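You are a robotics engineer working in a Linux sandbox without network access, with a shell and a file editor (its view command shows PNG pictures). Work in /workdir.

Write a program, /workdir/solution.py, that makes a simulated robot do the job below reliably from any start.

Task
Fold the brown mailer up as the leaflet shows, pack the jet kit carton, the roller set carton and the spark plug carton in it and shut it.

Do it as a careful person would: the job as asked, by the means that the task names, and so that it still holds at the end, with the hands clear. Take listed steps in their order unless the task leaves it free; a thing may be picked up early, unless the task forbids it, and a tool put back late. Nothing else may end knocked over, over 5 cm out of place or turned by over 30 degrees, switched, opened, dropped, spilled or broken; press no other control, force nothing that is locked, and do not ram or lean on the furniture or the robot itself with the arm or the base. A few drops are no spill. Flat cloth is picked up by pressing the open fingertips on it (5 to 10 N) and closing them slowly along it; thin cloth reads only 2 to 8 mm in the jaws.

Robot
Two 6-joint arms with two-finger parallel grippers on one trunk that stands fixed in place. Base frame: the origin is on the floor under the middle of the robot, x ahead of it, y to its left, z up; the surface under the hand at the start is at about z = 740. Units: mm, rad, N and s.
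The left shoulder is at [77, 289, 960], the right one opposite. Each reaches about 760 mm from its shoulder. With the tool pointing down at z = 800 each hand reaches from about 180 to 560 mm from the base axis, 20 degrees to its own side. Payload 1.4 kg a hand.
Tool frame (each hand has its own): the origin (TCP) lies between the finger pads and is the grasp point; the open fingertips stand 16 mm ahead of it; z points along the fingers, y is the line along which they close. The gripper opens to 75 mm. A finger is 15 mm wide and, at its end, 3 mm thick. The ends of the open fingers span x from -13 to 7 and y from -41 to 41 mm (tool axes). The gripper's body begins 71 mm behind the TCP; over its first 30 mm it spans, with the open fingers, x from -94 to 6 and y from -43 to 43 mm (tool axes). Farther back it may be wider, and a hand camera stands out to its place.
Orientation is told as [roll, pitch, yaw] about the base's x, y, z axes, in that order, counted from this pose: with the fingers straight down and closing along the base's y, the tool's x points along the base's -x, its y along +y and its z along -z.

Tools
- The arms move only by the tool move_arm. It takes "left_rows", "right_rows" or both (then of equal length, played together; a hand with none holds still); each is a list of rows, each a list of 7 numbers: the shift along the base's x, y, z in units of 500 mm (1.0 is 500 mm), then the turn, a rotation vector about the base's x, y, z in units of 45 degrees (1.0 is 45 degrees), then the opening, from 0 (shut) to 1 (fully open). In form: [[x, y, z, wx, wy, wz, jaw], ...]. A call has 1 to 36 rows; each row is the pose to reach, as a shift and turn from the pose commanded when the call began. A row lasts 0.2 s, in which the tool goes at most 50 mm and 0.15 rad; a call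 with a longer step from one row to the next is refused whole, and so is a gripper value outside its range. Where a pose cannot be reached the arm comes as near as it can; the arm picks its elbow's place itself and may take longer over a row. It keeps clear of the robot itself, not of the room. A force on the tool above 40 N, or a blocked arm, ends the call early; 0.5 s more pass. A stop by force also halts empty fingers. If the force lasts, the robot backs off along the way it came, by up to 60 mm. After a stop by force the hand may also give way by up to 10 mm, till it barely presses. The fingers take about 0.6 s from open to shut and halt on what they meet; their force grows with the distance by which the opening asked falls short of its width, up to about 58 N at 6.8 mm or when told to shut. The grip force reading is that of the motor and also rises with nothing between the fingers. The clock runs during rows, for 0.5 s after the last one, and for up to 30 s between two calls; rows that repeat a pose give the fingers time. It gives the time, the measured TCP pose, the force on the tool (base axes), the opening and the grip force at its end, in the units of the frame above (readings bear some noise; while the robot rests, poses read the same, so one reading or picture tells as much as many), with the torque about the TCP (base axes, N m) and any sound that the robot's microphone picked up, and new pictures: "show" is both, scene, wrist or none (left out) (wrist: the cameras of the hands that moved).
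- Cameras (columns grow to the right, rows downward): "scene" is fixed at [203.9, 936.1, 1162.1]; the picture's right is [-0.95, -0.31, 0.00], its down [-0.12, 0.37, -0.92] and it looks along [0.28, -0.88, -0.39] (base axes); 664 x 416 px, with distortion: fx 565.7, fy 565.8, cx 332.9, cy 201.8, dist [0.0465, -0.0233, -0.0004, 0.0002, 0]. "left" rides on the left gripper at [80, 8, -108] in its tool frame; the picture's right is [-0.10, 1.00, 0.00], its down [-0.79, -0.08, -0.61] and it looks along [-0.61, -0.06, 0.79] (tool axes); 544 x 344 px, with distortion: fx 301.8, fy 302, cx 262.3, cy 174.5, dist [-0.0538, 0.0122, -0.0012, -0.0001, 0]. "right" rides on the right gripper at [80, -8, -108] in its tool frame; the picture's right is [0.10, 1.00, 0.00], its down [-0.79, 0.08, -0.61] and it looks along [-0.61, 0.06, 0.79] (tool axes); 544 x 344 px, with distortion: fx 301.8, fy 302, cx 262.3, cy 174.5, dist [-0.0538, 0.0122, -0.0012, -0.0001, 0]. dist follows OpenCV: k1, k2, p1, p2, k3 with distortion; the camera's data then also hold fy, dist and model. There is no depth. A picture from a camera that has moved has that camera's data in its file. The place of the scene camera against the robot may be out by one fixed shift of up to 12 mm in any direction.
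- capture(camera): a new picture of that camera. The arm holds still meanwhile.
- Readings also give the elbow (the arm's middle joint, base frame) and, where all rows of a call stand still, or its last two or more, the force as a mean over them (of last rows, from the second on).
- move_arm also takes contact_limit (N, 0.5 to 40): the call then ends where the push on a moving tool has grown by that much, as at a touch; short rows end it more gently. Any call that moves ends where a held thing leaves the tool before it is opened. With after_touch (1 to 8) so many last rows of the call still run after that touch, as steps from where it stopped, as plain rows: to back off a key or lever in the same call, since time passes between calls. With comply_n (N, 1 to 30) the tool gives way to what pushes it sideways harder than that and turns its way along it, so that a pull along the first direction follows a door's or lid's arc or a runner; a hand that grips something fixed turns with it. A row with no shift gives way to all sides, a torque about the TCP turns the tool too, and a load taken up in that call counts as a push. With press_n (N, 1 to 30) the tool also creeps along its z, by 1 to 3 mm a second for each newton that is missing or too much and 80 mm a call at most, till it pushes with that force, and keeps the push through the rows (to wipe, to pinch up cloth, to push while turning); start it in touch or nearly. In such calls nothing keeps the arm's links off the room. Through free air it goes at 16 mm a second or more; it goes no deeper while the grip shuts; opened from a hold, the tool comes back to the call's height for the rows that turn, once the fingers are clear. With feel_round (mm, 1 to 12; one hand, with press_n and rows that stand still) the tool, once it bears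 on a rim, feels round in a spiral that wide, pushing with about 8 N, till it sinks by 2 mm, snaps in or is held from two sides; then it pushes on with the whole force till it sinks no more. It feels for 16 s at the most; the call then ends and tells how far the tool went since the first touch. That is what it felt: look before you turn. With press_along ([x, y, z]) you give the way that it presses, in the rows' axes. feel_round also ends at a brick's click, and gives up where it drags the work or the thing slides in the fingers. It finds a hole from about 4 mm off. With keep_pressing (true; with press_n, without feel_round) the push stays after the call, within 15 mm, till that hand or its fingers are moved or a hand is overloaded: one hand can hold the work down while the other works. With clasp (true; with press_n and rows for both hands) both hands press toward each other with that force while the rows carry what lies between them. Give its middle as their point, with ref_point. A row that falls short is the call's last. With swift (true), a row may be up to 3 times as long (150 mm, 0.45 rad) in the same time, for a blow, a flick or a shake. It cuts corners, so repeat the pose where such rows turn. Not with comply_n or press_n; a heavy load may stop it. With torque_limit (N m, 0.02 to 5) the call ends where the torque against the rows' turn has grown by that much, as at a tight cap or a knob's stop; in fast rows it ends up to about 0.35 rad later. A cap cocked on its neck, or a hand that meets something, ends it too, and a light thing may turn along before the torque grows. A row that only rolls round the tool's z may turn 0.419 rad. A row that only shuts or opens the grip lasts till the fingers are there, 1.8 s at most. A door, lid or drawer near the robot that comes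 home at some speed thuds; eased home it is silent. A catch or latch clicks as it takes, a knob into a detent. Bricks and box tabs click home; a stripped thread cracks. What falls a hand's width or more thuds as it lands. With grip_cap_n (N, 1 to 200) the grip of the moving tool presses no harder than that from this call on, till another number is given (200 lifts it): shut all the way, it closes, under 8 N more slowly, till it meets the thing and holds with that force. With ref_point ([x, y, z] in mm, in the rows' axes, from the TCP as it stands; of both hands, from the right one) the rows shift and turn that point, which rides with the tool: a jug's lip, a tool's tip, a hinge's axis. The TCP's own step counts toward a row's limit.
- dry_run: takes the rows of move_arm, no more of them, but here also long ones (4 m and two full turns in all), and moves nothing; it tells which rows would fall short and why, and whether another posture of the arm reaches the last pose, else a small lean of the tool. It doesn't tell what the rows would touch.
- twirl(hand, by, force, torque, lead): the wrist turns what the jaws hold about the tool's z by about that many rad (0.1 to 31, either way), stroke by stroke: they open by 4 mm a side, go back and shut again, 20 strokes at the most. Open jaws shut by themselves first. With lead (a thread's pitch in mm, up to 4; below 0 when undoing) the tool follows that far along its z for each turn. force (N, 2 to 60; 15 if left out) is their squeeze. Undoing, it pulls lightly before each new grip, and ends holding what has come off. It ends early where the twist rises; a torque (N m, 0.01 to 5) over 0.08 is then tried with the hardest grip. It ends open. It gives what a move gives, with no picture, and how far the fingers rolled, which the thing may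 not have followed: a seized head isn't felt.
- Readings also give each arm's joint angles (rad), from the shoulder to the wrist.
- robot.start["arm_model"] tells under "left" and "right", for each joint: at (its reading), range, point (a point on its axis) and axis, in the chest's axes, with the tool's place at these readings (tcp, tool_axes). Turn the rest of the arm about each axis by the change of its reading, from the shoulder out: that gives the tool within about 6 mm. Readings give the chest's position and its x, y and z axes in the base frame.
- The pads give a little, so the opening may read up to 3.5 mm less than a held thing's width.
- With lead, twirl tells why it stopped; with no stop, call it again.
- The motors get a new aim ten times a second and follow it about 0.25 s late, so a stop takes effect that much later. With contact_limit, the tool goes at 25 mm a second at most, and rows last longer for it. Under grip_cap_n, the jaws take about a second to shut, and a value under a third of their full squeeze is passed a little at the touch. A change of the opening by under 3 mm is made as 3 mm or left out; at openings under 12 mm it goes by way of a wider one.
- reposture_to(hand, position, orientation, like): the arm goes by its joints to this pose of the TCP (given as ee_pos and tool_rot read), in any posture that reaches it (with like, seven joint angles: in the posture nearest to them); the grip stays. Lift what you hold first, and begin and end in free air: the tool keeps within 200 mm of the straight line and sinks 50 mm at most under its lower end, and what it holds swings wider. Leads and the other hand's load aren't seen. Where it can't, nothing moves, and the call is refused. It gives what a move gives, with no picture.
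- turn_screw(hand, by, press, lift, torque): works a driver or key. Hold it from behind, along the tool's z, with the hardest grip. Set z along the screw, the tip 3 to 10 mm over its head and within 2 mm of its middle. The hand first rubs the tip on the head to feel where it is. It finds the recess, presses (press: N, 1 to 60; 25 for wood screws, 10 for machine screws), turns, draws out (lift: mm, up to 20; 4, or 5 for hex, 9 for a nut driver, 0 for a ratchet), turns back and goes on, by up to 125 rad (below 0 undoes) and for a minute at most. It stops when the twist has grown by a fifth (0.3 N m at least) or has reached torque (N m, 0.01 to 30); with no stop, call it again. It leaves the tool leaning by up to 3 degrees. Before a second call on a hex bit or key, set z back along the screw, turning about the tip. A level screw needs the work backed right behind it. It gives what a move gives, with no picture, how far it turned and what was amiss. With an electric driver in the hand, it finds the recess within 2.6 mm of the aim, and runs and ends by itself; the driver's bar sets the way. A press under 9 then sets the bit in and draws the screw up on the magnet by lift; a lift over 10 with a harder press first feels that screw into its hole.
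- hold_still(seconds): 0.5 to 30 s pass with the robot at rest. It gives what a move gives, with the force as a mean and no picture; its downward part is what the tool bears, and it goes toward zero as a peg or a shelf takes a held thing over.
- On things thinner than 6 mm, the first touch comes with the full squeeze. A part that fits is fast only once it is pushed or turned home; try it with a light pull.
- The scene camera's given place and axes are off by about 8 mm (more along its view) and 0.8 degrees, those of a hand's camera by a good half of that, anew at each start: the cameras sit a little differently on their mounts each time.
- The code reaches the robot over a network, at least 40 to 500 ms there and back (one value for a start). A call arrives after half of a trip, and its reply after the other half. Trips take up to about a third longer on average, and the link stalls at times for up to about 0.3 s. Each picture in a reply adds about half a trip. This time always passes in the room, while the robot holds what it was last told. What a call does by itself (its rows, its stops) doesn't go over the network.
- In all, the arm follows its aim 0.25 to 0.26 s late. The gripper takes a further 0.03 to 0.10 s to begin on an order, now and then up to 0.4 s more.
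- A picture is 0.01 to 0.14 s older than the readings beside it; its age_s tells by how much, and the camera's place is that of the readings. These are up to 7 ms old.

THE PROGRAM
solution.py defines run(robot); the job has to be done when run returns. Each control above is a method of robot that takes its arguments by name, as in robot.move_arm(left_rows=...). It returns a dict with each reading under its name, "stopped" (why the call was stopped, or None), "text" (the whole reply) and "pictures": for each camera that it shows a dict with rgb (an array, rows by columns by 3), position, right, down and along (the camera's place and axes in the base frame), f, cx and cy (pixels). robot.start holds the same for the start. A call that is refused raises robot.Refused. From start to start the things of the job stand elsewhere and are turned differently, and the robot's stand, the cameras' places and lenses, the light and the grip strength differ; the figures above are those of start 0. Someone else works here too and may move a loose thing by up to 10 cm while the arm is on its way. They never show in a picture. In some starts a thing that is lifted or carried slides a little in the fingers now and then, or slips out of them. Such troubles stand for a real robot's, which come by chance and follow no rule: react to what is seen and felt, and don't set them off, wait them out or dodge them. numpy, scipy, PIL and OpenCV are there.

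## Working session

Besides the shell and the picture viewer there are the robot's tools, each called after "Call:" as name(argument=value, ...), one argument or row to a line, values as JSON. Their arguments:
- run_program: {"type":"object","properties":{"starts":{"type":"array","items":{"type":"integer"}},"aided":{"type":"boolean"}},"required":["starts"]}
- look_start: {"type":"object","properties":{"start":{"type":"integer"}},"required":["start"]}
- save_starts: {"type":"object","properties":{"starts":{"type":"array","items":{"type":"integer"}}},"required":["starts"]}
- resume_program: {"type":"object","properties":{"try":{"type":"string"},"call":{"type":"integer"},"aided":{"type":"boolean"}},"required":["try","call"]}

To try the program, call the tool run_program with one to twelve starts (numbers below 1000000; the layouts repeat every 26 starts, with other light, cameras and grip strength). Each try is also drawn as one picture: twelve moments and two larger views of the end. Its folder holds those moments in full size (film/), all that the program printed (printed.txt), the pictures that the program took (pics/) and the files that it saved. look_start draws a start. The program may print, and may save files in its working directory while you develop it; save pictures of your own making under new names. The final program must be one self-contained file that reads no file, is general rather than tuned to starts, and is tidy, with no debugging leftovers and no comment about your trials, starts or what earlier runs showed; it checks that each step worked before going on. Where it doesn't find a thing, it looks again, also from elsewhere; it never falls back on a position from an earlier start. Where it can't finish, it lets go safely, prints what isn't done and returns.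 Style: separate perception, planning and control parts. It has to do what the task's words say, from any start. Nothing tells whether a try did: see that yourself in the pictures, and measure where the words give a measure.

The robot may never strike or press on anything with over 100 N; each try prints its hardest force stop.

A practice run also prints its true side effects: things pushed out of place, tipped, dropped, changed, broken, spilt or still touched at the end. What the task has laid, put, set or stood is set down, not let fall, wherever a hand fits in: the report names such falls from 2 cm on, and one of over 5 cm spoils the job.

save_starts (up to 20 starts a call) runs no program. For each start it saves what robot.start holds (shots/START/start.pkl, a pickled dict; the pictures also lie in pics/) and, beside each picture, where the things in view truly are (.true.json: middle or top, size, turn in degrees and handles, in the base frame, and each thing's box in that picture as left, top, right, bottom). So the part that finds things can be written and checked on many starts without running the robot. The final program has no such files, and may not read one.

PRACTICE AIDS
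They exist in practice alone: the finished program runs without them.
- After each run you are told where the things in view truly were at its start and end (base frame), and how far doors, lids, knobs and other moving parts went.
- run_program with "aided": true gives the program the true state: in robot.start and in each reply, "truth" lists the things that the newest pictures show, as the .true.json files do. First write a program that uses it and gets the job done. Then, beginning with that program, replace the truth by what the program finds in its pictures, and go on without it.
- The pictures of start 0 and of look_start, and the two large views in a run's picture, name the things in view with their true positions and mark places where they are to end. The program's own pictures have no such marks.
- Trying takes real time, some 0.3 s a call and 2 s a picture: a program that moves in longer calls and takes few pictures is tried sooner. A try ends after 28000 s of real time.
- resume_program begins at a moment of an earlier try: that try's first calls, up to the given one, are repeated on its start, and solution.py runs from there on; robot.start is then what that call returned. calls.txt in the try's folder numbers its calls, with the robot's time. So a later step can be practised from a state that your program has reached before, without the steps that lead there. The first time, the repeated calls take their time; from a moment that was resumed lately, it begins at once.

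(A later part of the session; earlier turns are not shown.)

```bash
cd /workdir && cat src/30_view.py src/35_table.py src/50_plan.py
```

```text
# ======================================================================================================
# Perception
# ======================================================================================================

def nominal_camera(picture):
    axes = np.array([picture["right"], picture["down"], picture["along"]]).T
    return np.array(picture["position"], float), rot(rotvec(axes))


class View:
    """A picture and the place of its camera."""

    def __init__(self, camera, reading):
        picture = reading["pictures"][camera]
        self.camera, self.reading, self.rgb = camera, reading, picture["rgb"]
        self.eye, self.axes = nominal_camera(picture)
        self.size = np.array(self.rgb.shape[1::-1])
        self.focal = vec(picture["f"], picture.get("fy", picture["f"]))
        self.centre = vec(picture["cx"], picture["cy"])
        self.distortion = np.array(picture.get("dist", np.zeros(5)), float)
        self.hidden = np.zeros(self.rgb.shape[:2], np.uint8)

    def project(self, points, eye=None, axes=None):
        """Pixels of base-frame points, and whether they lie in the picture."""
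        if eye is None:
            eye, axes = self.eye, self.axes
        local = (points - eye) @ axes
        depth = np.maximum(local[..., 2], 5.0)
        x, y = local[..., 0] / depth, local[..., 1] / depth
        k1, k2, p1, p2, _ = self.distortion
        r = np.minimum(x * x + y * y, 2.5)
        scale = 1 + k1 * r + k2 * r * r + 2 * np.clip(p1 * y + p2 * x, -0.01, 0.01)
        pixels = np.stack([x * scale + p2 * r, y * scale + p1 * r], -1) * self.focal + self.centre
        return pixels, (depth > 20) & (pixels > 3).all(-1) & (pixels < self.size - 4).all(-1)

    def on_plane(self, pixels, z):
        """Where the rays through pixels meet the level z."""
        matrix = np.array([[self.focal[0], 0, self.centre[0]], [0, self.focal[1], self.centre[1]], [0, 0, 1]])
        flat = cv2.undistortPoints(np.array(pixels, float).reshape(-1, 1, 2), matrix, self.distortion)[:, 0]
        rays = at_height(flat, 1) @ self.axes.T
        return self.eye + rays * ((z - self.eye[2]) / np.minimum(rays[:, 2:], -1e-3))

    def log_colour(self, blur):
        return np.log(cv2.GaussianBlur(self.rgb.astype(np.float32), (0, 0), blur) + 10)

    def register(self, arms, scene_camera):
        """Takes the camera's calibrated place, and marks the pixels that the hands cover."""
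        arm = arms.get(self.camera)
        self.eye, self.axes = arm.camera(arm.joints(self.reading)) if arm else scene_camera
        self.hidden[:] = 0
        for arm in arms.values():
            position, tool = arm.forward(arm.joints(self.reading))
            for piece in hand_shape(self.reading[arm.name + "_opening"]):
                piece = piece @ tool.T + position
                if (unit(piece - self.eye) @ self.axes[:, 2]).min() > 0.15:
                    hull = cv2.convexHull(self.project(piece)[0].astype(np.int32))
                    cv2.fillConvexPoly(self.hidden, hull, 1)
                    cv2.polylines(self.hidden, [hull], True, 1, 11)
        return self


def pick(image, pixels):
    """Interpolated values of an image at an array of pixels."""
    flat = pixels.reshape(-1, 2).astype(np.float32)
    padded = np.resize(flat, (len(flat) // 256 + 1, 256, 2)) if len(flat) else np.zeros((1, 1, 2), np.float32)
    values = cv2.remap(image, padded, None, cv2.INTER_LINEAR, borderMode=cv2.BORDER_REPLICATE)
    return values.reshape((-1,) + image.shape[2:])[:len(flat)].reshape(pixels.shape[:-1] + image.shape[2:])


def table_grid(centre, reach, cell, z=TABLE):
    steps = np.arange(-reach, reach, cell)
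    x, y = np.meshgrid(centre[0] + steps, centre[1] + steps, indexing="ij")
    return np.dstack([x, y, np.full_like(x, z)])


def search_blank(views, centre, reach, yaws, cell):
    """The pose at which the blank's outline best covers the brown pixels, and the area that agrees."""
    half = int(350 / cell)
    grid = table_grid(centre, reach + (half + 1.0) * cell, cell, TABLE + CARD)
    votes = np.zeros(grid.shape[:2], np.float32)
    for view in views:
        colour = view.log_colour(1.2)
        brown = (colour[..., 0] - colour[..., 2] > 0.24) & (colour[..., 0] - colour[..., 1] > 0.06)
        vote = np.where(brown, 1, -1) * (brown | (colour.max(2) > 4.4)) * (view.hidden == 0)
        pixels, seen = view.project(grid)
        votes += pick(vote.astype(np.float32), pixels) * seen
    best = (None, -np.inf)
    for yaw in yaws:
        inside = np.zeros((2 * half + 1,) * 2, np.uint8)
        corners = OUTLINE @ rot_z(yaw)[:2, :2].T
        cv2.fillPoly(inside, [np.round(corners[:, ::-1] / cell + half).astype(np.int32)], 1)
        template = 2 * inside.astype(np.float32) - cv2.dilate(inside, np.ones((9, 9)))
        _, score, _, (column, row) = cv2.minMaxLoc(cv2.matchTemplate(votes, template, cv2.TM_CCORR))
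        if score * cell ** 2 > best[1]:
            best = (vec(*grid[row + half, column + half, :2], yaw), score * cell ** 2)
    return best


def image_normals(view, points, tangents, outward, eye=None, axes=None):
    """Pixels of edge points, whether they are in the picture, and the edges' outward normals there."""
    pixels, seen = view.project(np.stack([points, points + tangents, points + outward]), eye, axes)
    along = pixels[1] - pixels[0]
    normals = unit(along[:, ::-1] * [1, -1])
    normals *= np.where(((pixels[2] - pixels[0]) * normals).sum(1) < 0, -1, 1)[:, None]
    return pixels[0], seen[0] & (pick(view.hidden, pixels[0]) == 0), normals


def strongest(profiles, offsets):
    """Per row, the interpolated offset and the height of the highest peak (zero if it lies at an end)."""
    rows = np.arange(len(profiles))
    k = np.clip(profiles.argmax(1), 1, profiles.shape[1] - 2)
    before, peak, after = (profiles[rows, k + d] for d in (-1, 0, 1))
    shift = np.clip(0.5 * (before - after) / np.minimum(before - 2 * peak + after, -1e-6), -1, 1)
    return offsets[k] + shift * (offsets[1] - offsets[0]), peak * (peak >= np.maximum(before, after))


Sighting = namedtuple("Sighting", "view eye axes weight count")


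def sight_blank(view, pose, reaches):
    """Fits the camera's place in the flat blank's frame to the blank's outline; None if it does not fit."""
    flat, normals = border_samples(OUTLINE, 4.0)
    points, outward = at_height(flat, CARD), at_height(normals, 0)
    warmth = cv2.GaussianBlur(view.rgb[..., 0].astype(np.float32) - view.rgb[..., 2], (0, 0), 0.7)
    eye, axes = first_eye, first_axes = unplace(pose, view.eye), rot_z(-pose[2]) @ view.axes
    prior = np.diag(1 / vec(30, 30, 30, 0.15, 0.15, 0.15) ** 2)
    nudges = np.diag([1e-2] * 3 + [1e-4] * 3)
    for reach in reaches:
        pixels, seen, across = image_normals(view, points, np.cross(outward, UP), outward, eye, axes)
        offsets = np.arange(-reach - 1.5, reach + 1.51, 0.5)
        profiles = pick(warmth, pixels[:, None] + offsets[:, None] * across[:, None])
        shift, contrast = strongest(profiles[:, :-4] - profiles[:, 4:], offsets[2:-2])
        use = seen & (contrast > 10)
        if use.sum() < 60:
            return None
        edges = pixels + shift[:, None] * across

        def misses(change):
            moved = view.project(points[use], eye + change[:3], rot(change[3:]) @ axes)[0]
            return ((moved - edges[use]) * across[use]).sum(1)

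        scale = max(0.35, reach / 5)
        for _ in range(4):
            miss = misses(np.zeros(6))
            jacobian = np.array([(misses(nudge) - miss) / nudge.sum() for nudge in nudges]).T
            weights = 1 / (2 * scale * (1 + (miss / scale) ** 2)) ** 2
            information = jacobian.T @ (weights[:, None] * jacobian)
            pull = prior @ np.r_[eye - first_eye, rotvec(axes @ first_axes.T)]
            change = -np.linalg.solve(information + prior, jacobian.T @ (weights * miss) + pull)
            eye, axes = eye + change[:3], rot(change[3:]) @ axes
    count = (np.abs(miss) < 1).sum()
    if count < max(60, 0.55 * seen.sum()):
        return None
    spread = 4 * np.linalg.inv(information + prior) + np.diag([0.7 ** 2] * 3 + [0.003 ** 2] * 3)
    return Sighting(view, eye, axes, np.linalg.cholesky(np.linalg.inv(spread)).T, count)


FINGER_APEXES = np.array([(5.0, 39.7, 16.0), (5.0, -39.7, 16.0)])


def sight_fingertips(arm, views):
    """Pairs of an open finger's apex (tool frame) and the ray to it (camera axes), seen against the card."""
    warmth = np.sort([view.rgb[..., 0].astype(np.int16) - view.rgb[..., 2] for view in views], 0)
    warmth = warmth[-3:].mean(0).astype(np.float32)
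    found = []
    for apex in FINGER_APEXES:
        patch = table_grid(apex, 12, 0.1, apex[2])
        image = pick(warmth, views[0].project(patch, *arm.mount)[0])
        finger = image < np.percentile(image, 80) / 2
        rows = np.nonzero(finger.sum(1) > 8)[0]
        if len(rows) and 50 < rows[-1] < 190 and len(rows) > rows[-1] - 5 and finger[rows[-20]].sum() < 70:
            seen = vec(patch[rows[-1], 0, 0], patch[rows[-20], finger[rows[-20]], 1].mean(), apex[2])
            found.append((apex, unit(seen - arm.mount[0]) @ arm.mount[1]))
    return found


def calibrate(arms, rounds, poses, fingertips):
    """Fits the joints' offsets, the hand cameras' mounts and the blank's pose in each round of sightings."""
    spread = np.tile([4.0] * 3 + [0.5] * 3 + [1.2] * 3 + [3.0] * 3, 2)

    def misses(x):
        rows = [x[:24] / spread]
        for arm, part in zip(arms.values(), np.split(x[:24], 2)):
            arm.mount = (arm.nominal_mount[0] + part[:3], rot(np.radians(part[3:6])) @ arm.nominal_mount[1])
            arm.offset = np.radians(part[6:])
            rows += [np.cross(arm.mount[1] @ ray, apex - arm.mount[0]) / 0.5
                     for apex, ray in fingertips.get(arm.name, [])]
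        for sightings, pose in zip(rounds, x[24:].reshape(-1, 3)):
            for sighting in sightings:
                arm = arms[sighting.view.camera]
                eye, axes = arm.camera(arm.joints(sighting.view.reading))
                miss = sighting.weight @ np.r_[unplace(pose, eye) - sighting.eye,
                                               rotvec(rot_z(-pose[2]) @ axes @ sighting.axes.T)]
                rows.append(miss / (1 + miss @ miss / 12) ** 0.25)
        return np.concatenate(rows)

    x = least_squares(misses, np.r_[np.zeros(24), np.ravel(poses)], ftol=1e-4).x
    return list(x[24:].reshape(-1, 3)), np.median(np.abs(misses(x)))


def table_colour(views, pose):
    """The log colour of the table round the flat blank."""
    flat, normals = border_samples(cv2.convexHull(OUTLINE.astype(np.float32))[:, 0], 8.0)
    ring = place(pose, at_height(flat + 20 * normals, 0))
    samples = []
    for view in views:
        pixels, seen = view.project(ring)
        samples += list(pick(view.log_colour(1.5), pixels)[seen & (pick(view.hidden, pixels) == 0)])
    return np.median(samples, 0) if samples else vec(4.6, 4.7, 4.7)


def relative_colour(view, table, blur):
    """Hue (degrees), saturation and log brightness, all counted from the table's colour."""
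    colour = view.log_colour(blur) - table.astype(np.float32)
    red, yellow = colour[..., 0] - colour[..., 1], colour[..., 1] - colour[..., 2]
    return np.degrees(np.arctan2(yellow, red)), np.hypot(red, yellow), colour[..., 1]


class TableMap:
    """Which parts of the table are seen to be free, what stands on it, and where its front edge runs."""

    CELL, REACH, CENTRE = 5.0, 750.0, vec(350, 0)

    def __init__(self, views, colours, footprints):
        self.grid = table_grid(self.CENTRE, self.REACH, self.CELL)
        votes, counts = np.zeros((2,) + self.grid.shape[:2])
        for view in views:
            hue, saturation, brightness = relative_colour(view, colours[view.camera], 2.0)
            bare = (saturation < 0.05) & (np.abs(brightness) < 0.45)
            pixels, seen = view.project(self.grid)
            seen &= (pick(view.hidden, pixels) == 0) & (unit(view.eye - self.grid)[..., 2] > 0.35)
            votes += seen * pick(bare.astype(np.float32), pixels)
            counts += seen * np.where(pick(brightness, pixels) < -0.3, 0.2, 1)
        free = ((votes > 0.4 * counts) | (self.distances(footprints) < 20)).astype(np.uint8)
        for operation in (cv2.MORPH_CLOSE, cv2.MORPH_OPEN):
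            free = cv2.morphologyEx(free, operation, cv2.getStructuringElement(cv2.MORPH_ELLIPSE, (9, 9)))
        border = max(cv2.findContours(free, cv2.RETR_EXTERNAL, cv2.CHAIN_APPROX_NONE)[0], key=cv2.contourArea)
        free = cv2.fillPoly(np.zeros_like(free), [border], 1)
        self.inward, self.edge = self.front_edge(self.grid[border[:, 0, 1], border[:, 0, 0], :2])
        blocked = ((free == 0) & (counts >= 1) & (self.depth(self.grid) > 80)).astype(np.uint8)
        blocked = cv2.morphologyEx(blocked, cv2.MORPH_OPEN, np.ones((5, 5)))
        self.room = cv2.distanceTransform(1 - blocked, cv2.DIST_L2, 5) * self.CELL
        self.support = cv2.distanceTransform(free, cv2.DIST_L2, 5) * self.CELL

    @staticmethod
    def front_edge(border):
        """The line facing the robot along which most of the free area's border runs."""
        best = (-1, None, None)
        for angle in range(-60, 61):
            inward = vec(cosd(angle), sind(angle))
            depths = np.sort(border @ inward)
            near = np.searchsorted(depths, depths + 15) - np.arange(len(depths))
            k = np.argmax(near - 0.5 * np.arange(len(depths)))
            if near[k] - 0.5 * k > best[0]:
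                best = (near[k] - 0.5 * k, inward, depths[k] + 7)
        return best[1:]

    def depth(self, points):
        """How far points lie behind the front edge."""
        return points[..., :2] @ self.inward - self.edge

    def cells(self, points):
        return (np.asarray(points)[..., 1::-1] - self.CENTRE[::-1] + self.REACH) / self.CELL

    def read(self, layer, points):
        return pick(layer, self.cells(points))

    def distances(self, polygons):
        """A layer with the distance to the nearest of the polygons."""
        outside = np.ones(self.grid.shape[:2], np.uint8)
        for polygon in polygons:
            cv2.fillPoly(outside, [np.round(self.cells(polygon)).astype(np.int32)], 0)
        return cv2.distanceTransform(outside, cv2.DIST_L2, 5) * self.CELL


Blob = namedtuple("Blob", "view centre vividness extents whole")
COMPASS = np.array([(cosd(angle), sind(angle)) for angle in range(0, 360, 10)])


def carton_blobs(view, table, name):
    """Patches of a carton's colour: their extents all round, and which of those nothing cuts off."""
    kind = CARTONS[name]
    hue, saturation, brightness = relative_colour(view, table, 1.0)
    strength = saturation * (np.abs(wrap(hue - kind.hue)) < (16 if kind.saturation > 0.5 else 35))
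    strength *= (brightness > -1.3) & (view.hidden == 0)
    mask = cv2.morphologyEx((strength > kind.saturation).astype(np.uint8), cv2.MORPH_OPEN, np.ones((2, 2)))
    count, labels = cv2.connectedComponents(cv2.dilate(mask, np.ones((9, 9))))
    cut = cv2.dilate(np.pad(view.hidden[1:-1, 1:-1], 1, constant_values=1), np.ones((7, 7)))
    blobs = []
    for label in np.nonzero(np.bincount(labels[mask > 0], minlength=count) > 40)[0]:
        patch = strength * (labels == label)
        vivid = np.percentile(patch[patch > kind.saturation], 70)
        pixels = np.argwhere(patch > max(kind.saturation, 0.45 * vivid))[:, ::-1]
        hull = cv2.convexHull(pixels.astype(np.int32))[:, 0]
        shadow = view.on_plane(hull, TABLE + 12)[:, :2].astype(np.float32)
        if vivid > 1.6 * kind.saturation and 400 < cv2.contourArea(shadow) < 12000:
            reach = hull @ COMPASS.T
            farthest = hull[reach.argmax(0)]
            blobs.append(Blob(view, (shadow.min(0) + shadow.max(0)) / 2, vivid, reach.max(0),
                              cut[farthest[:, 1], farthest[:, 0]] == 0))
    return blobs


def fit_carton(name, blobs, floor):
    """The carton that best fits patches of its colour, and the mean miss in mm."""
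    def misses(pose, size):
        corners = Carton(name, pose, size, floor).corners()
        rows = []
        for blob in blobs:
            excess = (blob.view.project(corners)[0] @ COMPASS.T).max(0) - blob.extents
            scale = np.linalg.norm(blob.view.eye - corners.mean(0)) / blob.view.focal[0]
            rows.append(scale * np.where(blob.whole, excess, np.minimum(excess, 0)))
        return np.concatenate(rows)

    a, b, c = CARTONS[name].size
    fits = []
    for size, doubt in (((a, b, c), 1.0), ((a, c, b), 1.5), ((b, c, a), 2.0)):
        yaw = min(range(0, 180, 15), key=lambda turn: np.std(misses(np.r_[blobs[0].centre, turn], size)))
        fit = least_squares(misses, np.r_[blobs[0].centre, yaw], args=(size,), loss="soft_l1", ftol=1e-3)
        miss = np.abs(fit.fun).sum() / sum(blob.whole.sum() for blob in blobs)
        fits.append((Carton(name, fit.x, size, floor), miss * doubt))
    return min(fits, key=lambda fit: fit[1])


def find_carton(views, colours, name, floor=0.0):
    """The carton as the views show it; None if they do not show it well enough."""
    blobs = [blob for view in views for blob in carton_blobs(view, colours[view.camera], name)]
    blobs.sort(key=lambda blob: np.linalg.norm(blob.view.eye[:2] - blob.centre) - 15 * blob.whole.sum())
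    best, best_score = None, 0.0
    while blobs and blobs[0].whole.sum() >= 16:
        near = [np.linalg.norm(blob.centre - blobs[0].centre) < 45 for blob in blobs]
        group = [blob for blob, member in zip(blobs, near) if member]
        blobs = [blob for blob, member in zip(blobs, near) if not member]
        carton, miss = fit_carton(name, [b for b in group if b.view.camera == group[0].view.camera][:2], floor)
        score = min(len(group), 3) * (5.5 - miss) * group[0].vividness ** 2
        if score > best_score:
            best, best_score = carton, score
    return best


# ======================================================================================================
# Planning
# ======================================================================================================

SIGHT_LINE = unit(vec(0, -0.25, 1))  # in camera axes: the middle of the part that the fingers leave free


def aim_camera(arm, eye, target):
    """Joints that bring a hand's camera near eye and let it look at target."""
    def misses(q):
        position, axes = arm.camera(q)
        return np.r_[position - eye, 600 * (axes @ SIGHT_LINE - unit(target - position)),
                     60 * (arm.forward(q)[1][:, 2] + UP), 10 * q[5], 5 * min(arm.trunk_clearance(q) - 50, 0)]

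    low, high = arm.limits()
    seed = arm.posture(eye + vec(80, 0, -124), DOWNWARD, FINGERTIP)[0]
    return least_squares(misses, np.clip(seed, low + 0.06, high - 0.06), bounds=(low + 0.05, high - 0.05),
                         ftol=1e-3).x


def parked(arm):
    return arm.posture(vec(300, 300 * SIGN[arm.name], 990), DOWNWARD, FINGERTIP)[0]


def calibration_tour(arm, other, pose, count):
    """Postures, as different as can be, from which a hand's camera sees the flat blank."""
    random = np.random.default_rng(count)
    low, high = arm.limits()
    middle = place(pose, vec(20, 50 * SIGN[arm.name], CARD))
    rest, other_q = parked(arm), parked(other)

    def free(start, end):
        return all(arm.trunk_clearance(q) > 45 and arm.lowest(q) > 40 and arm_clearance(arm, q, other, other_q) > 30
                   for q in np.linspace(start, end, 6)[1:])

    candidates = []
    for _ in range(20000):
        tip = middle + random.uniform([-220, -220, 70], [120, 220, 220])
        heading = np.degrees(np.arctan2(*(tip - arm.points[0])[1::-1]))
        pitch, roll, spin = random.uniform([-55, -40, -95], [25, 40, 95])
        axes = rot_z(heading) @ rot_y(pitch) @ rot_x(roll) @ rot_z(spin) @ DOWNWARD
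        eye, line = tip + axes @ (arm.mount[0] - FINGERTIP), axes @ arm.mount[1] @ SIGHT_LINE
        wrist = tip + axes @ vec(-44, 0, -230)
        if (line[2] > -0.65 or eye[2] < TABLE + 170 or np.linalg.norm(wrist - arm.points[1]) > 520
                or np.linalg.norm(eye + line * (middle[2] - eye[2]) / line[2] - middle) > 110
                or SIGN[arm.name] * (wrist - middle)[1] > 200 and abs(wrist[1]) > 330):
            continue
        q, miss = arm.posture(tip, axes, FINGERTIP)
        if miss < 0.5 and min((q - low).min(), (high - q).min()) > 0.05 and free(rest, q):
            candidates.append(q)
            if len(candidates) == 4 * count:
                break
    chosen = [rest]
    while candidates and len(chosen) <= count:
        spacing = [np.linalg.norm(np.array(chosen) - q, axis=1).min() for q in candidates]
        chosen.append(candidates.pop(int(np.argmax(spacing))))
    tour = [chosen.pop(0)]
    while chosen:
        q = chosen.pop(int(np.argmin([np.abs(q - tour[-1]).max() for q in chosen])))
        tour += [q] if free(tour[-1], q) else [rest, q]
    return tour[1:] + [rest]


BEST_POSE = vec(378, 20, 0)


def working_area(pose):
    """Polygons that the blank and the fingertips need free while it is folded."""
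    strips = [mirrored([(-30, 295), (30, 295)]), mirrored([(85, 205), (145, 205)]), mirrored([(-165, 110), (0, 110)])]
    return [place(pose, at_height(polygon, 0)) for polygon in (OUTLINE, *strips)]


def swept_area(start, end):
    return [place(pose, at_height(OUTLINE, 0)) for pose in np.linspace(start, end, 12)] + working_area(end)


def working_pose(table, cartons):
    """A pose of the blank near the one that suits the arms best, on the table and clear of what stands there."""
    rim = at_height(border_samples(OUTLINE, 30.0)[0], 0)
    wrists = np.array([(u, v, 0) for u in (-100, 0, 60) for v in (-430, 430)])
    front_corners = np.array([(-61.5, -100, 0), (-61.5, 100, 0)])
    carton_corners = np.vstack([carton.footprint() for carton in cartons])

    def cost(pose):
        near = np.abs(unplace(pose, carton_corners))
        return (np.sum(((pose - BEST_POSE) / vec(12, 40, 6)) ** 2)
                + (max(0, 15 - table.read(table.room, place(pose, rim)).min()) / 1.5) ** 2
                + (max(0, 30 - table.read(table.room, place(pose, wrists)).min()) / 8) ** 2
                + (max(0, 15 - table.depth(place(pose, front_corners)).mean()) / 4) ** 2
                + min(2, (max(0, 10 - table.depth(place(pose, vec(-140, -60, 0)))) / 10) ** 2)
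                + 1.5 * ((near[:, 0] < 80) & (near[:, 1] < 310)).reshape(-1, 4).any(1).sum())

    pose = BEST_POSE
    for step in (vec(25, 60, 8), vec(6, 15, 2)):
        pose = min(pose + step * cuboid(*[range(-4, 5)] * 3), key=cost)
    return pose


def grip_axes(yaw, pitch):
    """Tool axes that close across the direction yaw, with the wrist leaning back from it."""
    return rot_z(yaw) @ hand_axes(0, -pitch)


def carton_grip(arm, table, carton, pitch):
    """The better of the two ways to take a carton across its width: its cost and the hand's yaw."""
    options = []
    for yaw in (carton.pose[2], carton.pose[2] + 180):
        axes = grip_axes(yaw, pitch)
        q, miss = arm.posture(place(carton.pose, vec(0, 0, 6)), axes, FINGERTIP)
        centres, radii = arm.spheres(q)
        room = (table.read(table.room, centres[:8]) - radii[:8]).min()
        options.append((miss + abs(q[5]) / 4 + max(0, 35 - arm.trunk_clearance(q)) / 5 + max(0, -room) / 10, yaw))
    return min(options)


def free_spot(arm, table, carton, keep_clear):
    """The nearest place where a hand can set a carton down clear of the polygons, and take it again."""
    usable = (table.distances(keep_clear) > 70) & (table.support > 55) & (table.room > 85)
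    spots = table.grid[::3, ::3][usable[::3, ::3]][:, :2]
    heading = spots - arm.points[0, :2]
    effort = np.linalg.norm(spots - carton.pose[:2], axis=1) + 2 * np.abs(np.linalg.norm(heading, axis=1) - 380)
    for k in np.argsort(effort)[:60]:
        moved = carton._replace(pose=np.r_[spots[k], np.degrees(np.arctan2(*heading[k, ::-1]))], floor=0.0)
        if carton_grip(arm, table, moved, 30)[0] < 1:
            return moved
    return None
```

```bash
cd /workdir && cat src/60_control.py src/70_look.py
```

```text
# ======================================================================================================
# Control
# ======================================================================================================

class Way(namedtuple("Way", "at axes gap push", defaults=[(0.0, 0.0, 0.0)])):
    """A pose of a hand's working point, the gap of its jaws and the force that it is to exert."""

    def shifted(self, *shift):
        return self._replace(at=vec(*shift) + self.at)

    def backed(self, distance):
        return self.shifted(*-distance * self.axes[:, 2])

    def opened(self, gap):
        return self._replace(gap=gap)

    def pushing(self, *force):
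        return self._replace(push=vec(*force))

    def relaxed(self):
        return self.pushing(0, 0, 0)


class Hand:
    """What one arm was last told."""

    def __init__(self, arm, reading):
        self.arm = arm
        self.point = FINGERTIP
        self.commanded = arm.read_pose(reading)
        self.aim = arm.joints(reading) - arm.offset
        self.goal = self.way_at(self.aim + arm.offset, min(reading[arm.name + "_opening"], FULL_GAP))
        self.last_row = (self.aim, self.goal.gap)

    def way_at(self, q, gap):
        position, tool = self.arm.forward(q)
        return Way(position + tool @ self.point, tool, gap, np.zeros(3))

    def use(self, point):
        self.goal = self.goal._replace(at=self.goal.at + self.goal.axes @ (point - self.point))
        self.point = point

    def follow(self, ways, step):
        """Joint aims along straight lines; the soft joints are wound up to give the push."""
        rows = []
        q = self.aim + self.arm.offset
        for way in ways:
            last, self.goal = self.goal, way
            shift, turn, gain = way.at - last.at, rotvec(way.axes @ last.axes.T), way.push - last.push
            lengths = np.linalg.norm([shift / step, turn / 0.12, gain / 3.0], axis=1)
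            count = max(1, int(np.ceil(lengths.max())))
            for share in np.arange(1, count + 1) / count:
                at = last.at + share * shift
                q, self.miss = self.arm.inverse(at, rot(share * turn) @ last.axes, self.point, q)
                _, _, points, axes = self.arm.chain(q)
                windup = np.cross(axes, at - points) @ (last.push + share * gain) / Arm.STIFFNESS
                rows.append((q - self.arm.offset + windup, way.gap))
        self.aim = q - self.arm.offset
        return rows

    def swing(self, q, gap):
        """Joint aims along a straight line in joint space."""
        target = q - self.arm.offset
        count = max(1, int(np.ceil(np.abs(target - self.aim).max() / 0.09)))
        rows = [(aim, gap) for aim in np.linspace(self.aim, target, count + 1)[1:]]
        self.aim, self.goal = target, self.way_at(q, gap)
        return rows

    def resynchronise(self, reading):
        position, tool = self.arm.read_pose(reading)
        astray = (np.linalg.norm(position - self.commanded[0]) > 7
                  or np.linalg.norm(rotvec(tool @ self.commanded[1].T)) > 0.035)
        if astray:
            self.commanded = position, tool
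        return astray

    def command(self, row):
        low, high = self.arm.range.T
        return (*self.arm.forward(np.clip(row[0], low + 0.02, high - 0.02)), row[1])


class Motion:
    """Moves the true fingertips of both hands."""

    def __init__(self, robot):
        self.robot = robot
        self.reading = robot.start
        self.arms = {name: Arm(robot.start, name) for name in HANDS}
        self.hands = {name: Hand(self.arms[name], robot.start) for name in HANDS}
        self.sounds = ""

    def joints(self, name):
        return self.arms[name].joints(self.reading)

    def opening(self, name):
        return self.reading[name + "_opening"]

    def where(self, name):
        return self.hands[name].way_at(self.joints(name), self.opening(name))

    def capture(self, camera):
        self.reading = {**self.reading, **self.robot.capture(camera=camera)}
        return self.reading

    def move(self, ways, step=35.0, **options):
        self.play({name: self.hands[name].follow(ways[name], step) for name in ways if ways[name]}, **options)

    def swing(self, joints, gaps=None, **options):
        """Moves through free air, and corrects the commanded pose if the hand shows it to be wrong."""
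        for _ in range(2):
            self.play({name: self.hands[name].swing(q, gaps[name] if gaps else FULL_GAP)
                       for name, q in joints.items()}, **options)
            if not [name for name in joints if self.hands[name].resynchronise(self.reading)]:
                return

    def reach(self, ways, **options):
        self.swing({name: self.arms[name].posture(way.at, way.axes, self.hands[name].point)[0]
                    for name, way in ways.items()}, {name: way.gap for name, way in ways.items()}, **options)

    def pause(self, seconds):
        self.reading = self.robot.hold_still(seconds=seconds)

    def play(self, plans, carrying=False, **options):
        """Runs joint aims of one or both hands together.

        A call also ends where a fold gives way in the jaws or a row falls a little short.  The robot then
        forgets what it was told, so both hands are told again and the remaining rows follow."""
        queue = [{} for _ in range(max(map(len, plans.values())))]
        for name, rows in plans.items():
            hand = self.hands[name]
            hand.last_row = rows[-1]
            for i, entry in enumerate(queue):
                entry[name] = hand.command(rows[min(i, len(rows) - 1)])
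        shortfalls = 0
        for _ in range(60):
            queue = self.subdivide(queue)
            done, short = self.send(queue[:36], options)
            queue = queue[done:]
            stop = self.reading["stopped"]
            shortfalls += short > 0
            if stop and (carrying or "left the tool" not in stop) or short > 40 or shortfalls > 12:
                self.accept_pose()
                raise Trouble(stop or "a pose is out of reach")
            if stop:
                resting = {name: hand.command(hand.last_row) for name, hand in self.hands.items()}
                queue = [{**resting, **row} for row in queue or [{}]]
            if not queue:
                return
        raise Trouble("the arms keep stopping")

    def subdivide(self, queue):
        """Splits rows that are longer than the robot allows."""
        rows = []
        last = {name: self.hands[name].commanded for name in queue[0]}
        for row in queue:
            steps = {name: (row[name][0] - last[name][0], rotvec(row[name][1] @ last[name][1].T)) for name in row}
            count = 1 + int(max(max(np.linalg.norm(shift) / 48, np.linalg.norm(turn) / 0.145)
                                for shift, turn in steps.values()))
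            for share in np.arange(1, count + 1) / count:
                rows.append({name: (last[name][0] + share * shift, rot(share * turn) @ last[name][1], row[name][2])
                             for name, (shift, turn) in steps.items()})
            last = row
        return rows

    def send(self, rows, options):
        """One call of the robot; returns how many rows it ran and how far the last fell short."""
        arguments = dict(options)
        for name in rows[0]:
            position, tool = self.hands[name].commanded
            arguments[name + "_rows"] = [
                np.r_[(row[name][0] - position) / 500, rotvec(row[name][1] @ tool.T) / (np.pi / 4),
                      np.clip(row[name][2] / FULL_GAP, 0, 1)].tolist() for row in rows]
        self.reading = reading = self.robot.move_arm(**arguments)
        self.sounds += str(reading.get("heard") or "")
        shortfalls = {name: (int(row), float(miss)) for name, row, miss in re.findall(
            r"(left|right) hand out of reach.*?\(row (\d+).*?short by ([\d.]+)", reading["text"])}
        ends = [row for row, _ in shortfalls.values()] + re.findall(r"row (\d+)", reading["stopped"] or "")[:1]
        done = min([len(rows), *map(int, ends)])
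        for name, hand in self.hands.items():
            if reading["stopped"] or name in shortfalls:
                hand.commanded = hand.arm.read_pose(reading)
            elif name in rows[0]:
                hand.commanded = rows[done - 1][name][:2]
        return done, max([0.0] + [miss + 0.1 for _, miss in shortfalls.values()])

    def accept_pose(self):
        """Takes the present pose of both hands as their goal."""
        for name, hand in self.hands.items():
            hand.aim = self.joints(name) - hand.arm.offset
            hand.goal = hand.way_at(self.joints(name), hand.goal.gap)
            hand.last_row = (hand.aim, hand.goal.gap)


class Stance:
    """Ways in the mailer's frame, written for a working right hand and mirrored for a working left one."""

    def __init__(self, motion, pose, worker):
        self.motion, self.pose = motion, np.array(pose)
        self.worker, self.holder = worker, OTHER[worker]
        self.mirror = np.diag([1.0, -SIGN[worker], 1.0])
        for hand in motion.hands.values():
            hand.use(FINGERTIP)

    def work_with(self, sideways):
        """Puts the working point beside the middle of the fingertips."""
        self.motion.hands[self.worker].use(self.mirror @ (FINGERTIP + vec(0, sideways, 0)))

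    def to_base(self, way):
        turn = rot_z(self.pose[2]) @ self.mirror
        return Way(place(self.pose, self.mirror @ way.at), turn @ way.axes @ self.mirror, way.gap, turn @ way.push)

    def from_base(self, way):
        back = self.mirror @ rot_z(-self.pose[2])
        return Way(self.mirror @ unplace(self.pose, way.at), back @ way.axes @ self.mirror, way.gap, back @ way.push)

    def tip(self):
        return self.from_base(self.motion.where(self.worker)).at

    def move(self, work=(), hold=(), step=35.0, **options):
        self.motion.move({self.worker: [self.to_base(way) for way in work],
                          self.holder: [self.to_base(way) for way in hold]}, step, **options)

    def reach(self, work=None, hold=None, **options):
        ways = {self.worker: work, self.holder: hold}
        self.motion.reach({name: self.to_base(way) for name, way in ways.items() if way}, **options)

    def sweep(self, path, stride=3, limit=6.0):
        """Follows a path against a crease, adding force for as long as the fingertip lags."""
        extra = np.zeros(3)
        for i in range(0, len(path), stride):
            ways = path[i:i + stride]
            for _ in range(3):
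                self.move([way.pushing(*(extra + way.push)) for way in ways], step=8)
                ways = ways[-1:]
                lag = ways[0].at - self.tip()
                extra += 0.15 * lag
                extra *= min(1.0, limit / max(np.linalg.norm(extra), 1e-6))
                if np.linalg.norm(lag) < 5:
                    break
        return extra


# ======================================================================================================
# Skills
# ======================================================================================================

class Scout:
    """Takes the pictures and keeps what they show."""

    def __init__(self, motion):
        self.motion, self.arms = motion, motion.arms
        self.scene_camera = nominal_camera(motion.reading["pictures"]["scene"])
        self.mailer = self.table = None
        self.colours, self.cartons, self.fingertips = {}, {}, {}
        self.rounds, self.round_poses = [], []

    def capture(self, camera):
        return View(camera, self.motion.capture(camera)).register(self.arms, self.scene_camera)

    def park(self):
        self.motion.swing({name: parked(arm) for name, arm in self.arms.items()})

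    def views_from(self, eye, target, hands=HANDS):
        """Pictures by the hands from eye toward target (mailer's frame, mirrored for the right hand)."""
        ends = np.array([eye, target], float)
        self.motion.swing({name: aim_camera(self.arms[name], *place(self.mailer.pose, ends * [1, SIGN[name], 1]))
                           for name in hands})
        return [self.capture(name) for name in hands]

    def survey(self):
        """Finds the flat blank, the cartons and the table."""
        views = [View(camera, self.motion.reading).register(self.arms, self.scene_camera) for camera in CAMERAS]
        self.park()
        views += [self.capture(camera) for camera in CAMERAS]
        for reach in (450, 650, None):
            pose, area = search_blank(views, (400, 0), 400, np.arange(-180, 180, 4), 8.0)
            if area > 30000:
                break
            if reach is None:
                raise Trouble("the mailer is nowhere to be seen")
            views += [self.view_of(name, vec(reach, 150 * SIGN[name], TABLE)) for name in HANDS]
            self.park()
        self.mailer = Mailer(pose)
        views = self.calibrate(7)
        for eye, target in (((40, 130, 330), (300, 100, 0)), ((-30, 230, 330), (120, 380, 0)),
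                            ((-110, 230, 330), (-80, 380, 0))):
            views += self.views_from(eye, target)
        for name in HANDS:
            self.colours[name] = table_colour([view for view in views if view.camera == name], self.mailer.pose)
        for name in CARTONS:
            self.cartons[name] = find_carton(views, self.colours, name) or self.search_carton(name)
        footprints = [carton.footprint() for carton in self.cartons.values()]
        self.table = TableMap(views, self.colours, footprints + [place(self.mailer.pose, at_height(OUTLINE, 0))])

    def calibrate(self, count):
        """Looks at the flat blank from all sides and calibrates arms and cameras on its outline."""
        pose, views = self.mailer.pose, []
        self.park()
        scene = self.capture("scene")
        for name, arm in self.arms.items():
            for q in calibration_tour(arm, self.arms[OTHER[name]], pose, count):
                self.motion.swing({name: q})
                views.append(self.capture(name))
        guesses = [search_blank([view], pose, 70, pose[2] + np.arange(-15, 16, 3), 6.0)[0] for view in views]
        for reaches in ((18, 12, 8, 5, 3, 2), (6, 3, 2)):
            sightings = [sight_blank(view, guess, reaches) for view, guess in zip(views, guesses)]
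            rounds = self.rounds + [[sighting for sighting in sightings if sighting]]
            poses, self.miss = calibrate(self.arms, rounds, self.round_poses + [pose], self.fingertips)
            pose, guesses = poses[-1], [poses[-1]] * len(views)
            for name, arm in self.arms.items():
                own = [view.register(self.arms, None) for view in views if view.camera == name]
                self.fingertips[name] = max(sight_fingertips(arm, own), self.fingertips.get(name, []), key=len)
        if min(sum(s.view.camera == name for s in rounds[-1]) for name in HANDS) < 3:
            raise Trouble("the cameras do not see the blank well enough")
        self.rounds, self.round_poses, self.mailer.pose = rounds, poses, pose
        self.motion.accept_pose()
        guess = search_blank([scene], pose, 90, pose[2] + np.arange(-6, 7, 3), 6.0)[0]
        sighting = sight_blank(scene, guess, (10, 6, 4, 3, 2))
        if sighting:
            self.scene_camera = place(pose, sighting.eye), rot_z(pose[2]) @ sighting.axes
            self.colours["scene"] = table_colour([scene.register(self.arms, self.scene_camera)], pose)
        return views

    def view_of(self, name, target):
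        arm = self.arms[name]
        eye = target - 130 * unit((target - arm.points[0]) * [1, 1, 0]) + 330 * UP
        self.motion.swing({name: aim_camera(arm, eye, target)})
        return self.capture(name)

    def search_carton(self, name):
        """Looks where a carton was last seen, and then all over the table."""
        targets = [vec(x, side * y, TABLE) for side in (1, -1)
                   for x, y in ((450, 300), (300, 450), (100, 540), (600, 200))]
        if name in self.cartons:
            last = self.cartons[name].pose
            targets.sort(key=lambda target: np.linalg.norm(target[:2] - last[:2]))
            targets.insert(0, vec(*last[:2], TABLE))
        for target in targets:
            hand = "left" if unplace(self.mailer.pose, target)[1] > 0 else "right"
            carton = find_carton([self.view_of(hand, target)], self.colours, name)
            if carton:
                return carton
        raise Trouble(f"the {name} carton is nowhere to be seen")

    def look(self, moved=(), hands=HANDS):
        """Measures the mailer afresh.  Moved names the panels that may be far from where they were."""
        tall = self.mailer.angle["back wall"] > 50
        eye, target = ((-170, 190, 370), (10, 30, 90)) if tall else ((-130, 170, 340), (20, 30, 0))
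        views = self.views_from(eye, target, hands)
        views += [self.capture(camera) for camera in self.colours if camera not in hands]
        self.measure(views, moved)
        return views
```

```bash
cd /workdir && cat src/80_walls.py
```

```text
FRONT, RIGHT = vec(-1, 0, 0), vec(0, -1, 0)


def flap_axes(outward, yaw, lean, pitch=0.0):
    """Tool axes with the wrist leaning outward, and by pitch toward the hand's camera."""
    return rot(np.cross(UP, outward) * np.radians(lean)) @ rot_z(yaw) @ DOWNWARD @ rot_y(-pitch)


def on_flap(pivot, outward, radius, angle, behind=0.0):
    """A point on a flap that hinges on the table, the way along the flap, and the way in which it folds."""
    along, folding = outward * cosd(angle) + UP * sind(angle), UP * cosd(angle) - outward * sind(angle)
    return vec(*pivot, CARD / 2) + radius * along - behind * folding, along, folding


class Skill:
    """What all skills share: the robot's motion, what has been seen, and ways to hold the mailer."""

    def __init__(self, motion, scout):
        self.motion, self.scout = motion, scout

    @property
    def angle(self):
        return self.scout.mailer.angle

    def stance(self, worker):
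        return Stance(self.motion, self.scout.mailer.pose, worker)

    @staticmethod
    def press(stance, spot, force):
        stance.move(hold=[spot.shifted(0, 0, 25)])
        stance.move(hold=[spot, spot.pushing(0, 0, -force)], step=6)

    @staticmethod
    def unpress(stance, spot):
        stance.move(hold=[spot])
        stance.move(hold=[spot.shifted(0, 0, 30), spot.shifted(0, 10, 120)])


class WallFolder(Skill):
    """Turns the flat blank into an open box."""

    def slide_blank(self, target):
        """Drags the flat blank with a fingertip on either side wall."""
        start = self.scout.mailer.pose
        stance = self.stance("right")
        spots = [Way(vec(0, side * 150, 1), hand_axes(0, -10, side * 15), 0) for side in (-1, 1)]
        stance.reach(*[spot.shifted(0, 0, 60) for spot in spots])
        stance.move(*[[spot.shifted(0, 0, 10), spot, spot.pushing(0, 0, -6)] for spot in spots], step=12)
        ways = {"right": [], "left": []}
        for stance.pose in np.linspace(start, start + 1.1 * (target - start), 8):
            for name, spot in zip(ways, spots):
                ways[name].append(stance.to_base(spot.pushing(0, 0, -6)))
        self.motion.move(ways, step=8)
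        stance.move(*[[spot, spot.shifted(0, 0, 10), spot.shifted(0, 0, 80)] for spot in spots])

    def start_front_wall(self):
        """Levers the front of the blank off the table, slips a finger under it and swings the wall up."""
        stance, v = self.stance("right"), -60
        stance.work_with(FULL_GAP / 2)
        anchor = Way(vec(92, -10, 2), hand_axes(-25, 0, 38), 0)

        def finger(u, z, lean, push=(0, 0, 0)):
            return Way(vec(u, v, z), flap_axes(FRONT, 90, lean), FULL_GAP, push)

        def lever(lean, follow, depth, top, push):
            def edge(angle):
                at = on_flap((61.5, v), FRONT, 191, angle + 0.3 * depth, 2.5)[0]
                slope = angle + min(angle / 2, 7)
                return finger(at[0], at[2] - depth, lean + follow * slope, push * vec(cosd(slope), 0, -sind(slope)))

            stance.move([finger(-143, 30, lean), finger(-141, 9, lean)])
            stance.move([finger(-139, -1, lean, (0, 0, -6))], step=8)
            stance.move([finger(-131, -1, lean, (push, 0, -6))] * 2 + [edge(0)] * 3,
                        [anchor.pushing(3 - push, 0, -20)], step=4)
            stance.move([edge(angle) for angle in range(top + 1)], step=4)
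            self.motion.pause(4)
            low = edge(0.3 * top).relaxed()
            stance.move([edge(angle) for angle in np.arange(top, 0.65 * top, -2)]
                        + [low, finger(low.at[0] - 22, low.at[2], lean)], step=8)
            stance.move(hold=[anchor.pushing(0, 0, -20)])

        stance.reach(finger(-145, 90, 4), anchor.shifted(0, 20, 90))
        self.press(stance, anchor, 20)
        if self.angle["back wall"] < 3:
            lever(lean=3.5, follow=-0.4, depth=0, top=23, push=6.0)
        if self.angle["back wall"] < 9:
            lever(lean=15, follow=0.25, depth=7, top=44, push=4.5)
        stance.move([finger(-140, 20, 25), finger(-128, 6, 25), finger(-110, 4, 25),
                     finger(-110, -1, 25, (1, 0, -4))], step=10)
        anchor, before = Way(vec(28, 20, 2), hand_axes(-20, 5, 34), 0), anchor
        stance.move(hold=[before, before.shifted(0, 0, 45), anchor.shifted(0, 0, 45)], step=15)
        self.press(stance, anchor, 22)
        stance.move([self.behind_front_wall(angle, FULL_GAP) for angle in range(25, 91, 5)], step=8)
        stance.move([finger(-130, 45, 18), finger(-130, 100, 18)], step=15)
        self.unpress(stance, anchor)

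    @staticmethod
    def behind_front_wall(angle, gap):
        lean = np.interp(angle, [110, 130], [25, 20])
        axes = flap_axes(FRONT, 90, lean)
        at, along, folding = on_flap((-61.5, -60), FRONT, 72, angle, CARD / 2)
        return Way(at + 17 * (axes[:, 2] if angle < 90 - lean else -along), axes, gap,
                   4 * folding - along * np.interp(angle, [30, 70], [3, 0]))

    def crease_front_wall(self, top):
        """Bends the front wall far enough over for it to spring back upright."""
        stance = self.stance("right")
        stance.work_with(-3)
        anchor = Way(vec(28, 20, 2), hand_axes(-20, 5, 34), 0)
        ready = Way(vec(-125, -60, 35), flap_axes(FRONT, 90, 18), 0)
        stance.reach(ready.shifted(0, 0, 70), anchor.shifted(0, 10, 100))
        self.press(stance, anchor, 22)
        stance.move([ready], step=20)
        stance.move([self.behind_front_wall(angle, 0) for angle in np.linspace(55, top, 20)], step=8)
        end = self.behind_front_wall(top, 0)
        stance.move([end.pushing(*np.interp(top, [125, 148, 160], [5, 16, 23]) * unit(unit(end.push) - UP))] * 3)
        self.motion.pause(7)
        back = [self.behind_front_wall(angle, 0).relaxed() for angle in np.linspace(top - 8, 70, 4)]
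        stance.move(back + [back[-1].shifted(-10, 0, 60)], step=10)
        self.unpress(stance, anchor)

    def crease_back_ear(self, side, top):
        """Folds a back ear over with one open finger while its wall is still low."""
        stance, u = self.stance(side), 103
        stance.work_with(-FULL_GAP / 2)
        anchor = Way(vec(-15, 35, 2), hand_axes(-30, -5, 32), 0)
        rise = UP * (u - 61.5) * np.tan(np.radians(self.angle["back wall"]))

        def finger(at, lean=30, push=(0, 0, 0)):
            return Way(vec(*at), rot_y(-14) @ flap_axes(RIGHT, 0, lean), FULL_GAP, push)

        def behind(angle):
            lean = np.interp(angle, [0, 60, 90, 150], [30, 40, 40, 20])
            at, along, folding = on_flap((u, -100), RIGHT, 56, angle, CARD / 2)
            way = finger(at + rise * np.interp(angle, [90, 150], [1.2, 0.5]), lean,
                         1.5 * folding - along * np.interp(angle, [20, 60], [3.5, 0]))
            overlap = np.interp(angle, [0, 50], [6, 13])
            return way.backed(-overlap) if angle < 90 - lean else way.shifted(*-overlap * along)

        stance.reach(finger((u - 30, -190, 100)), anchor.shifted(10, 0, 125))
        stance.move([finger((u, -172, 12))], [anchor.shifted(8, 0, 40)])
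        self.press(stance, anchor, 18)
        stance.move([finger((u, -166, 0), push=(0, 0, -4))], step=6)
        stance.move([finger((u, -152, 0), push=(0, 3.5, -3))] * 2, step=4)
        for first, last in ((0, 50), (50, 120), (120, top)):
            stance.move([behind(angle) for angle in np.linspace(first, last, 12)], step=8)
        self.motion.pause(7)
        back = [behind(angle).relaxed() for angle in np.linspace(top, 70, 8)]
        stance.move(back + [finger(back[-1].at + vec(-20, -15, 60))], step=10)
        self.unpress(stance, anchor)

    def crease_front_ear(self, side, top):
        """Swings a front ear round the end of its standing wall, which the other hand grips."""
        stance = self.stance(side)

        def on_wall(angle, gap, radius=50):
            at = on_flap((-61.5, 62 + 0.4 * (radius - 50)), FRONT, radius, angle)[0]
            return Way(at, rot_y(angle - 90) @ hand_axes(-90, 0, 22), gap)

        def behind(angle, distance=4.5):
            along, folding = vec(sind(angle), -cosd(angle), 0), vec(cosd(angle), sind(angle), 0)
            return Way(vec(-64, -100, 35) + 43 * along - distance * folding,
                       flap_axes(-folding, max(angle - 90, -70), 18), 0, 1.5 * folding)

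        wall = np.clip(self.angle["front wall"], 72, 100)
        ready = behind(0, 35).relaxed()
        stance.reach(ready.shifted(0, 0, 80), on_wall(wall, 38, 125))
        stance.move([ready], [on_wall(wall, 38)], step=20)
        stance.move(hold=[on_wall(wall, 0)] * 4 + [on_wall(83, 0).pushing(0, 0, -8)], step=8)
        stance.sweep([behind(angle) for angle in np.linspace(0, top, 20)], stride=4, limit=4)
        self.motion.pause(7)
        back = [behind(angle).relaxed() for angle in np.linspace(top, 60, 8)]
        stance.move(back, step=10)
        stance.move([back[-1].shifted(0, 0, 80)], [on_wall(90, 0)])
        stance.move(hold=[on_wall(88, 38)] * 3 + [on_wall(88, 38, 125)], step=20)

    def turn_back_wall(self):
        """Grips the left back ear and turns the back wall up as far as the wrist allows; keeps the grip."""
        stance = self.stance("left")
        start = self.angle["back wall"]

        def on_ear(angle, gap=0):
            at = on_flap((61.5, -100), -FRONT, 46, angle, -28)[0]
            return Way(at, hand_axes(0, start - angle - 3), gap)

        ready = on_ear(start, 38)
        stance.reach(Way(ready.at + vec(-25, 0, 75), hand_axes(0, -20), 38))
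        stance.move([ready.shifted(0, 0, 40), ready], step=15)
        stance.move([on_ear(start)] * 5)
        if not 0.5 < self.motion.opening("left") < 6:
            print("ear grip", self.motion.opening("left"))
        end = min(start + 63, 90)
        stance.move([on_ear(angle).pushing(0, 0, -8) for angle in np.linspace(start, end, 16)]
                    + [on_ear(end).pushing(0, 0, -12)])
        return end

    def trim_back_wall(self, change, force=12):
        """Turns the gripped back wall on, or back."""
        stance = self.stance("left")
        grip, hinge = stance.from_base(self.motion.hands["left"].goal), vec(61.5, 0, CARD / 2)
        turns = [rot_y(-angle) for angle in np.linspace(0, change, 2 + int(abs(change) / 4))]
        stance.move([Way(hinge + turn @ (grip.at - hinge), turn @ grip.axes, 0, (0, 0, -force)) for turn in turns])

    def let_go(self, name, away=(-10, 0, 90)):
        stance = self.stance(name)
        grip = stance.from_base(self.motion.hands[name].goal).relaxed()
        stance.move([grip] * 2 + [grip.opened(32)] * 4 + [grip.opened(32).shifted(*away)], step=25)

    def raise_back_wall(self):
        """Leaves the left hand holding the back wall upright."""
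        weight = Way(vec(-25, 160, 2), hand_axes(0, 0, 25), 0)
        for _ in range(4):
            stance = self.stance("left")
            stance.reach(hold=weight.shifted(0, 10, 110))
            self.press(stance, weight, 6)
            for _ in range(3):
                self.scout.look(("tilt", "back wall"), hands=("left",))
                end = self.turn_back_wall()
                if end > 86:
                    break
                self.motion.pause(5)
                self.trim_back_wall(-25, force=3)
                self.let_go("left", (-30, 0, 70))
            self.unpress(stance, weight)
            self.angle["back wall"] = end
            for _ in range(3):
                self.scout.look(("back wall",), hands=("right",))
                miss = 87.5 - self.angle["back wall"]
                if abs(miss) < 2.5:
                    return
                if abs(miss) > 12:
                    break
                self.trim_back_wall(miss)
            self.let_go("left")
            self.scout.look(("tilt", "back wall"))
        raise Trouble("the back wall does not come up")

    def grip_side_wall(self, side):
        stance = self.stance(side)
        grip = Way(vec(-8, -100, 35), flap_axes(RIGHT, 0, 0, 25), 38)
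        stance.reach(grip.shifted(-25, -5, 95))
        stance.move([grip], step=20)
        stance.move([grip.opened(0)] * 4 + [grip.opened(0).pushing(0, 0, -6)])

    def start_side_wall(self, side):
        """Rolls the box a little with the holding hand, slips a finger under the side flap and lifts it."""
        stance, u = self.stance(side), -8
        stance.work_with(-FULL_GAP / 2)
        grip, edge = stance.from_base(self.motion.hands[stance.holder].goal), vec(0, 104, 0)

        def rolled(angle, force):
            return Way(edge + rot_x(-angle) @ (grip.at - edge), rot_x(-angle) @ grip.axes, 0, (0, 0, -force))

        def under(angle):
            at, along, folding = on_flap((u, -103.3), RIGHT, 148, angle, CARD / 2)
            way = Way(at, flap_axes(RIGHT, 0, 36, 12), FULL_GAP, folding - along)
            return way.backed(-18)

        outside = under(0)._replace(at=vec(u, -268, 4)).relaxed()
        stance.reach(outside.shifted(0, 0, 90))
        stance.move([outside], step=25)
        stance.move(hold=[rolled(angle, 6) for angle in (0, 2, 4, 6, 8)])
        stance.move([outside.shifted(0, 32, 0)], step=8)
        stance.move(hold=[rolled(4, 6), rolled(0, 6), rolled(0, 12)], step=8)
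        stance.move([under(angle) for angle in range(8, 57, 4)], step=10)
        self.motion.pause(2)
        back = [under(angle).relaxed() for angle in (45, 35, 25)]
        stance.move(back + [back[-1].shifted(0, -35, -5), back[-1].shifted(0, -45, 90)], step=15)

    def roll_side_wall(self, side):
        """Raises the outer wall, leads the inner wall over the ears and pinches it home."""
        stance, u = self.stance(side), -8

        def rising(angle):
            at, _, folding = on_flap((u, -103.3), RIGHT, np.interp(angle, [0, 50], [138, 128]), angle,
                                     np.interp(angle, [0, 50], [0, 4]))
            return Way(at, flap_axes(RIGHT, 0, np.interp(angle, [10, 35], [42, 50]), 25), 0, folding)

        def over(angle):
            folding = vec(0, cosd(angle), -sind(angle))
            at = (vec(u, -101.5, 75) + 50 * vec(0, sind(angle), cosd(angle))
                  - folding * np.interp(angle, [0, 90, 135], [5, 2, 0]))
            axes = flap_axes(RIGHT, 0, np.interp(angle, [0, 30, 90, 135], [50, 50, 30, 0]), 25)
            gap = np.interp(angle, [0, 30, 60, 90, 135], [0, 45, 68, 64, 40])
            return Way(at - axes[:, 1] * gap / 2, axes, gap, folding * np.interp(angle, [90, 135], [2, 0]))

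        def astride(z, gap):
            return Way(vec(u, -104.8 + max(gap, 14) / 2, z), flap_axes(RIGHT, 0, 0, 25), gap)

        ready = rising(10).relaxed().shifted(0, -12, 0)
        stance.reach(ready.shifted(0, 0, 110))
        stance.move([ready], step=25)
        stance.move([rising(angle) for angle in range(10, 91, 5)]
                    + [over(angle) for angle in np.linspace(0, 135, 19)], step=12)
        stance.move([astride(30, 36), astride(10, 36)], step=6)
        stance.move([astride(10, 30), astride(10, 0).opened(28)])
        self.motion.sounds = ""
        for _ in range(4):
            stance.move([astride(10, 0)] * 3)
            if self.motion.opening(side) < 10:
                break
        print("pinch", self.motion.opening(side), self.motion.sounds)
        free = astride(14, 0).shifted(0, -2, 0).opened(30)
        stance.move([free] * 3 + [free.shifted(-22, 0, 110)])
```

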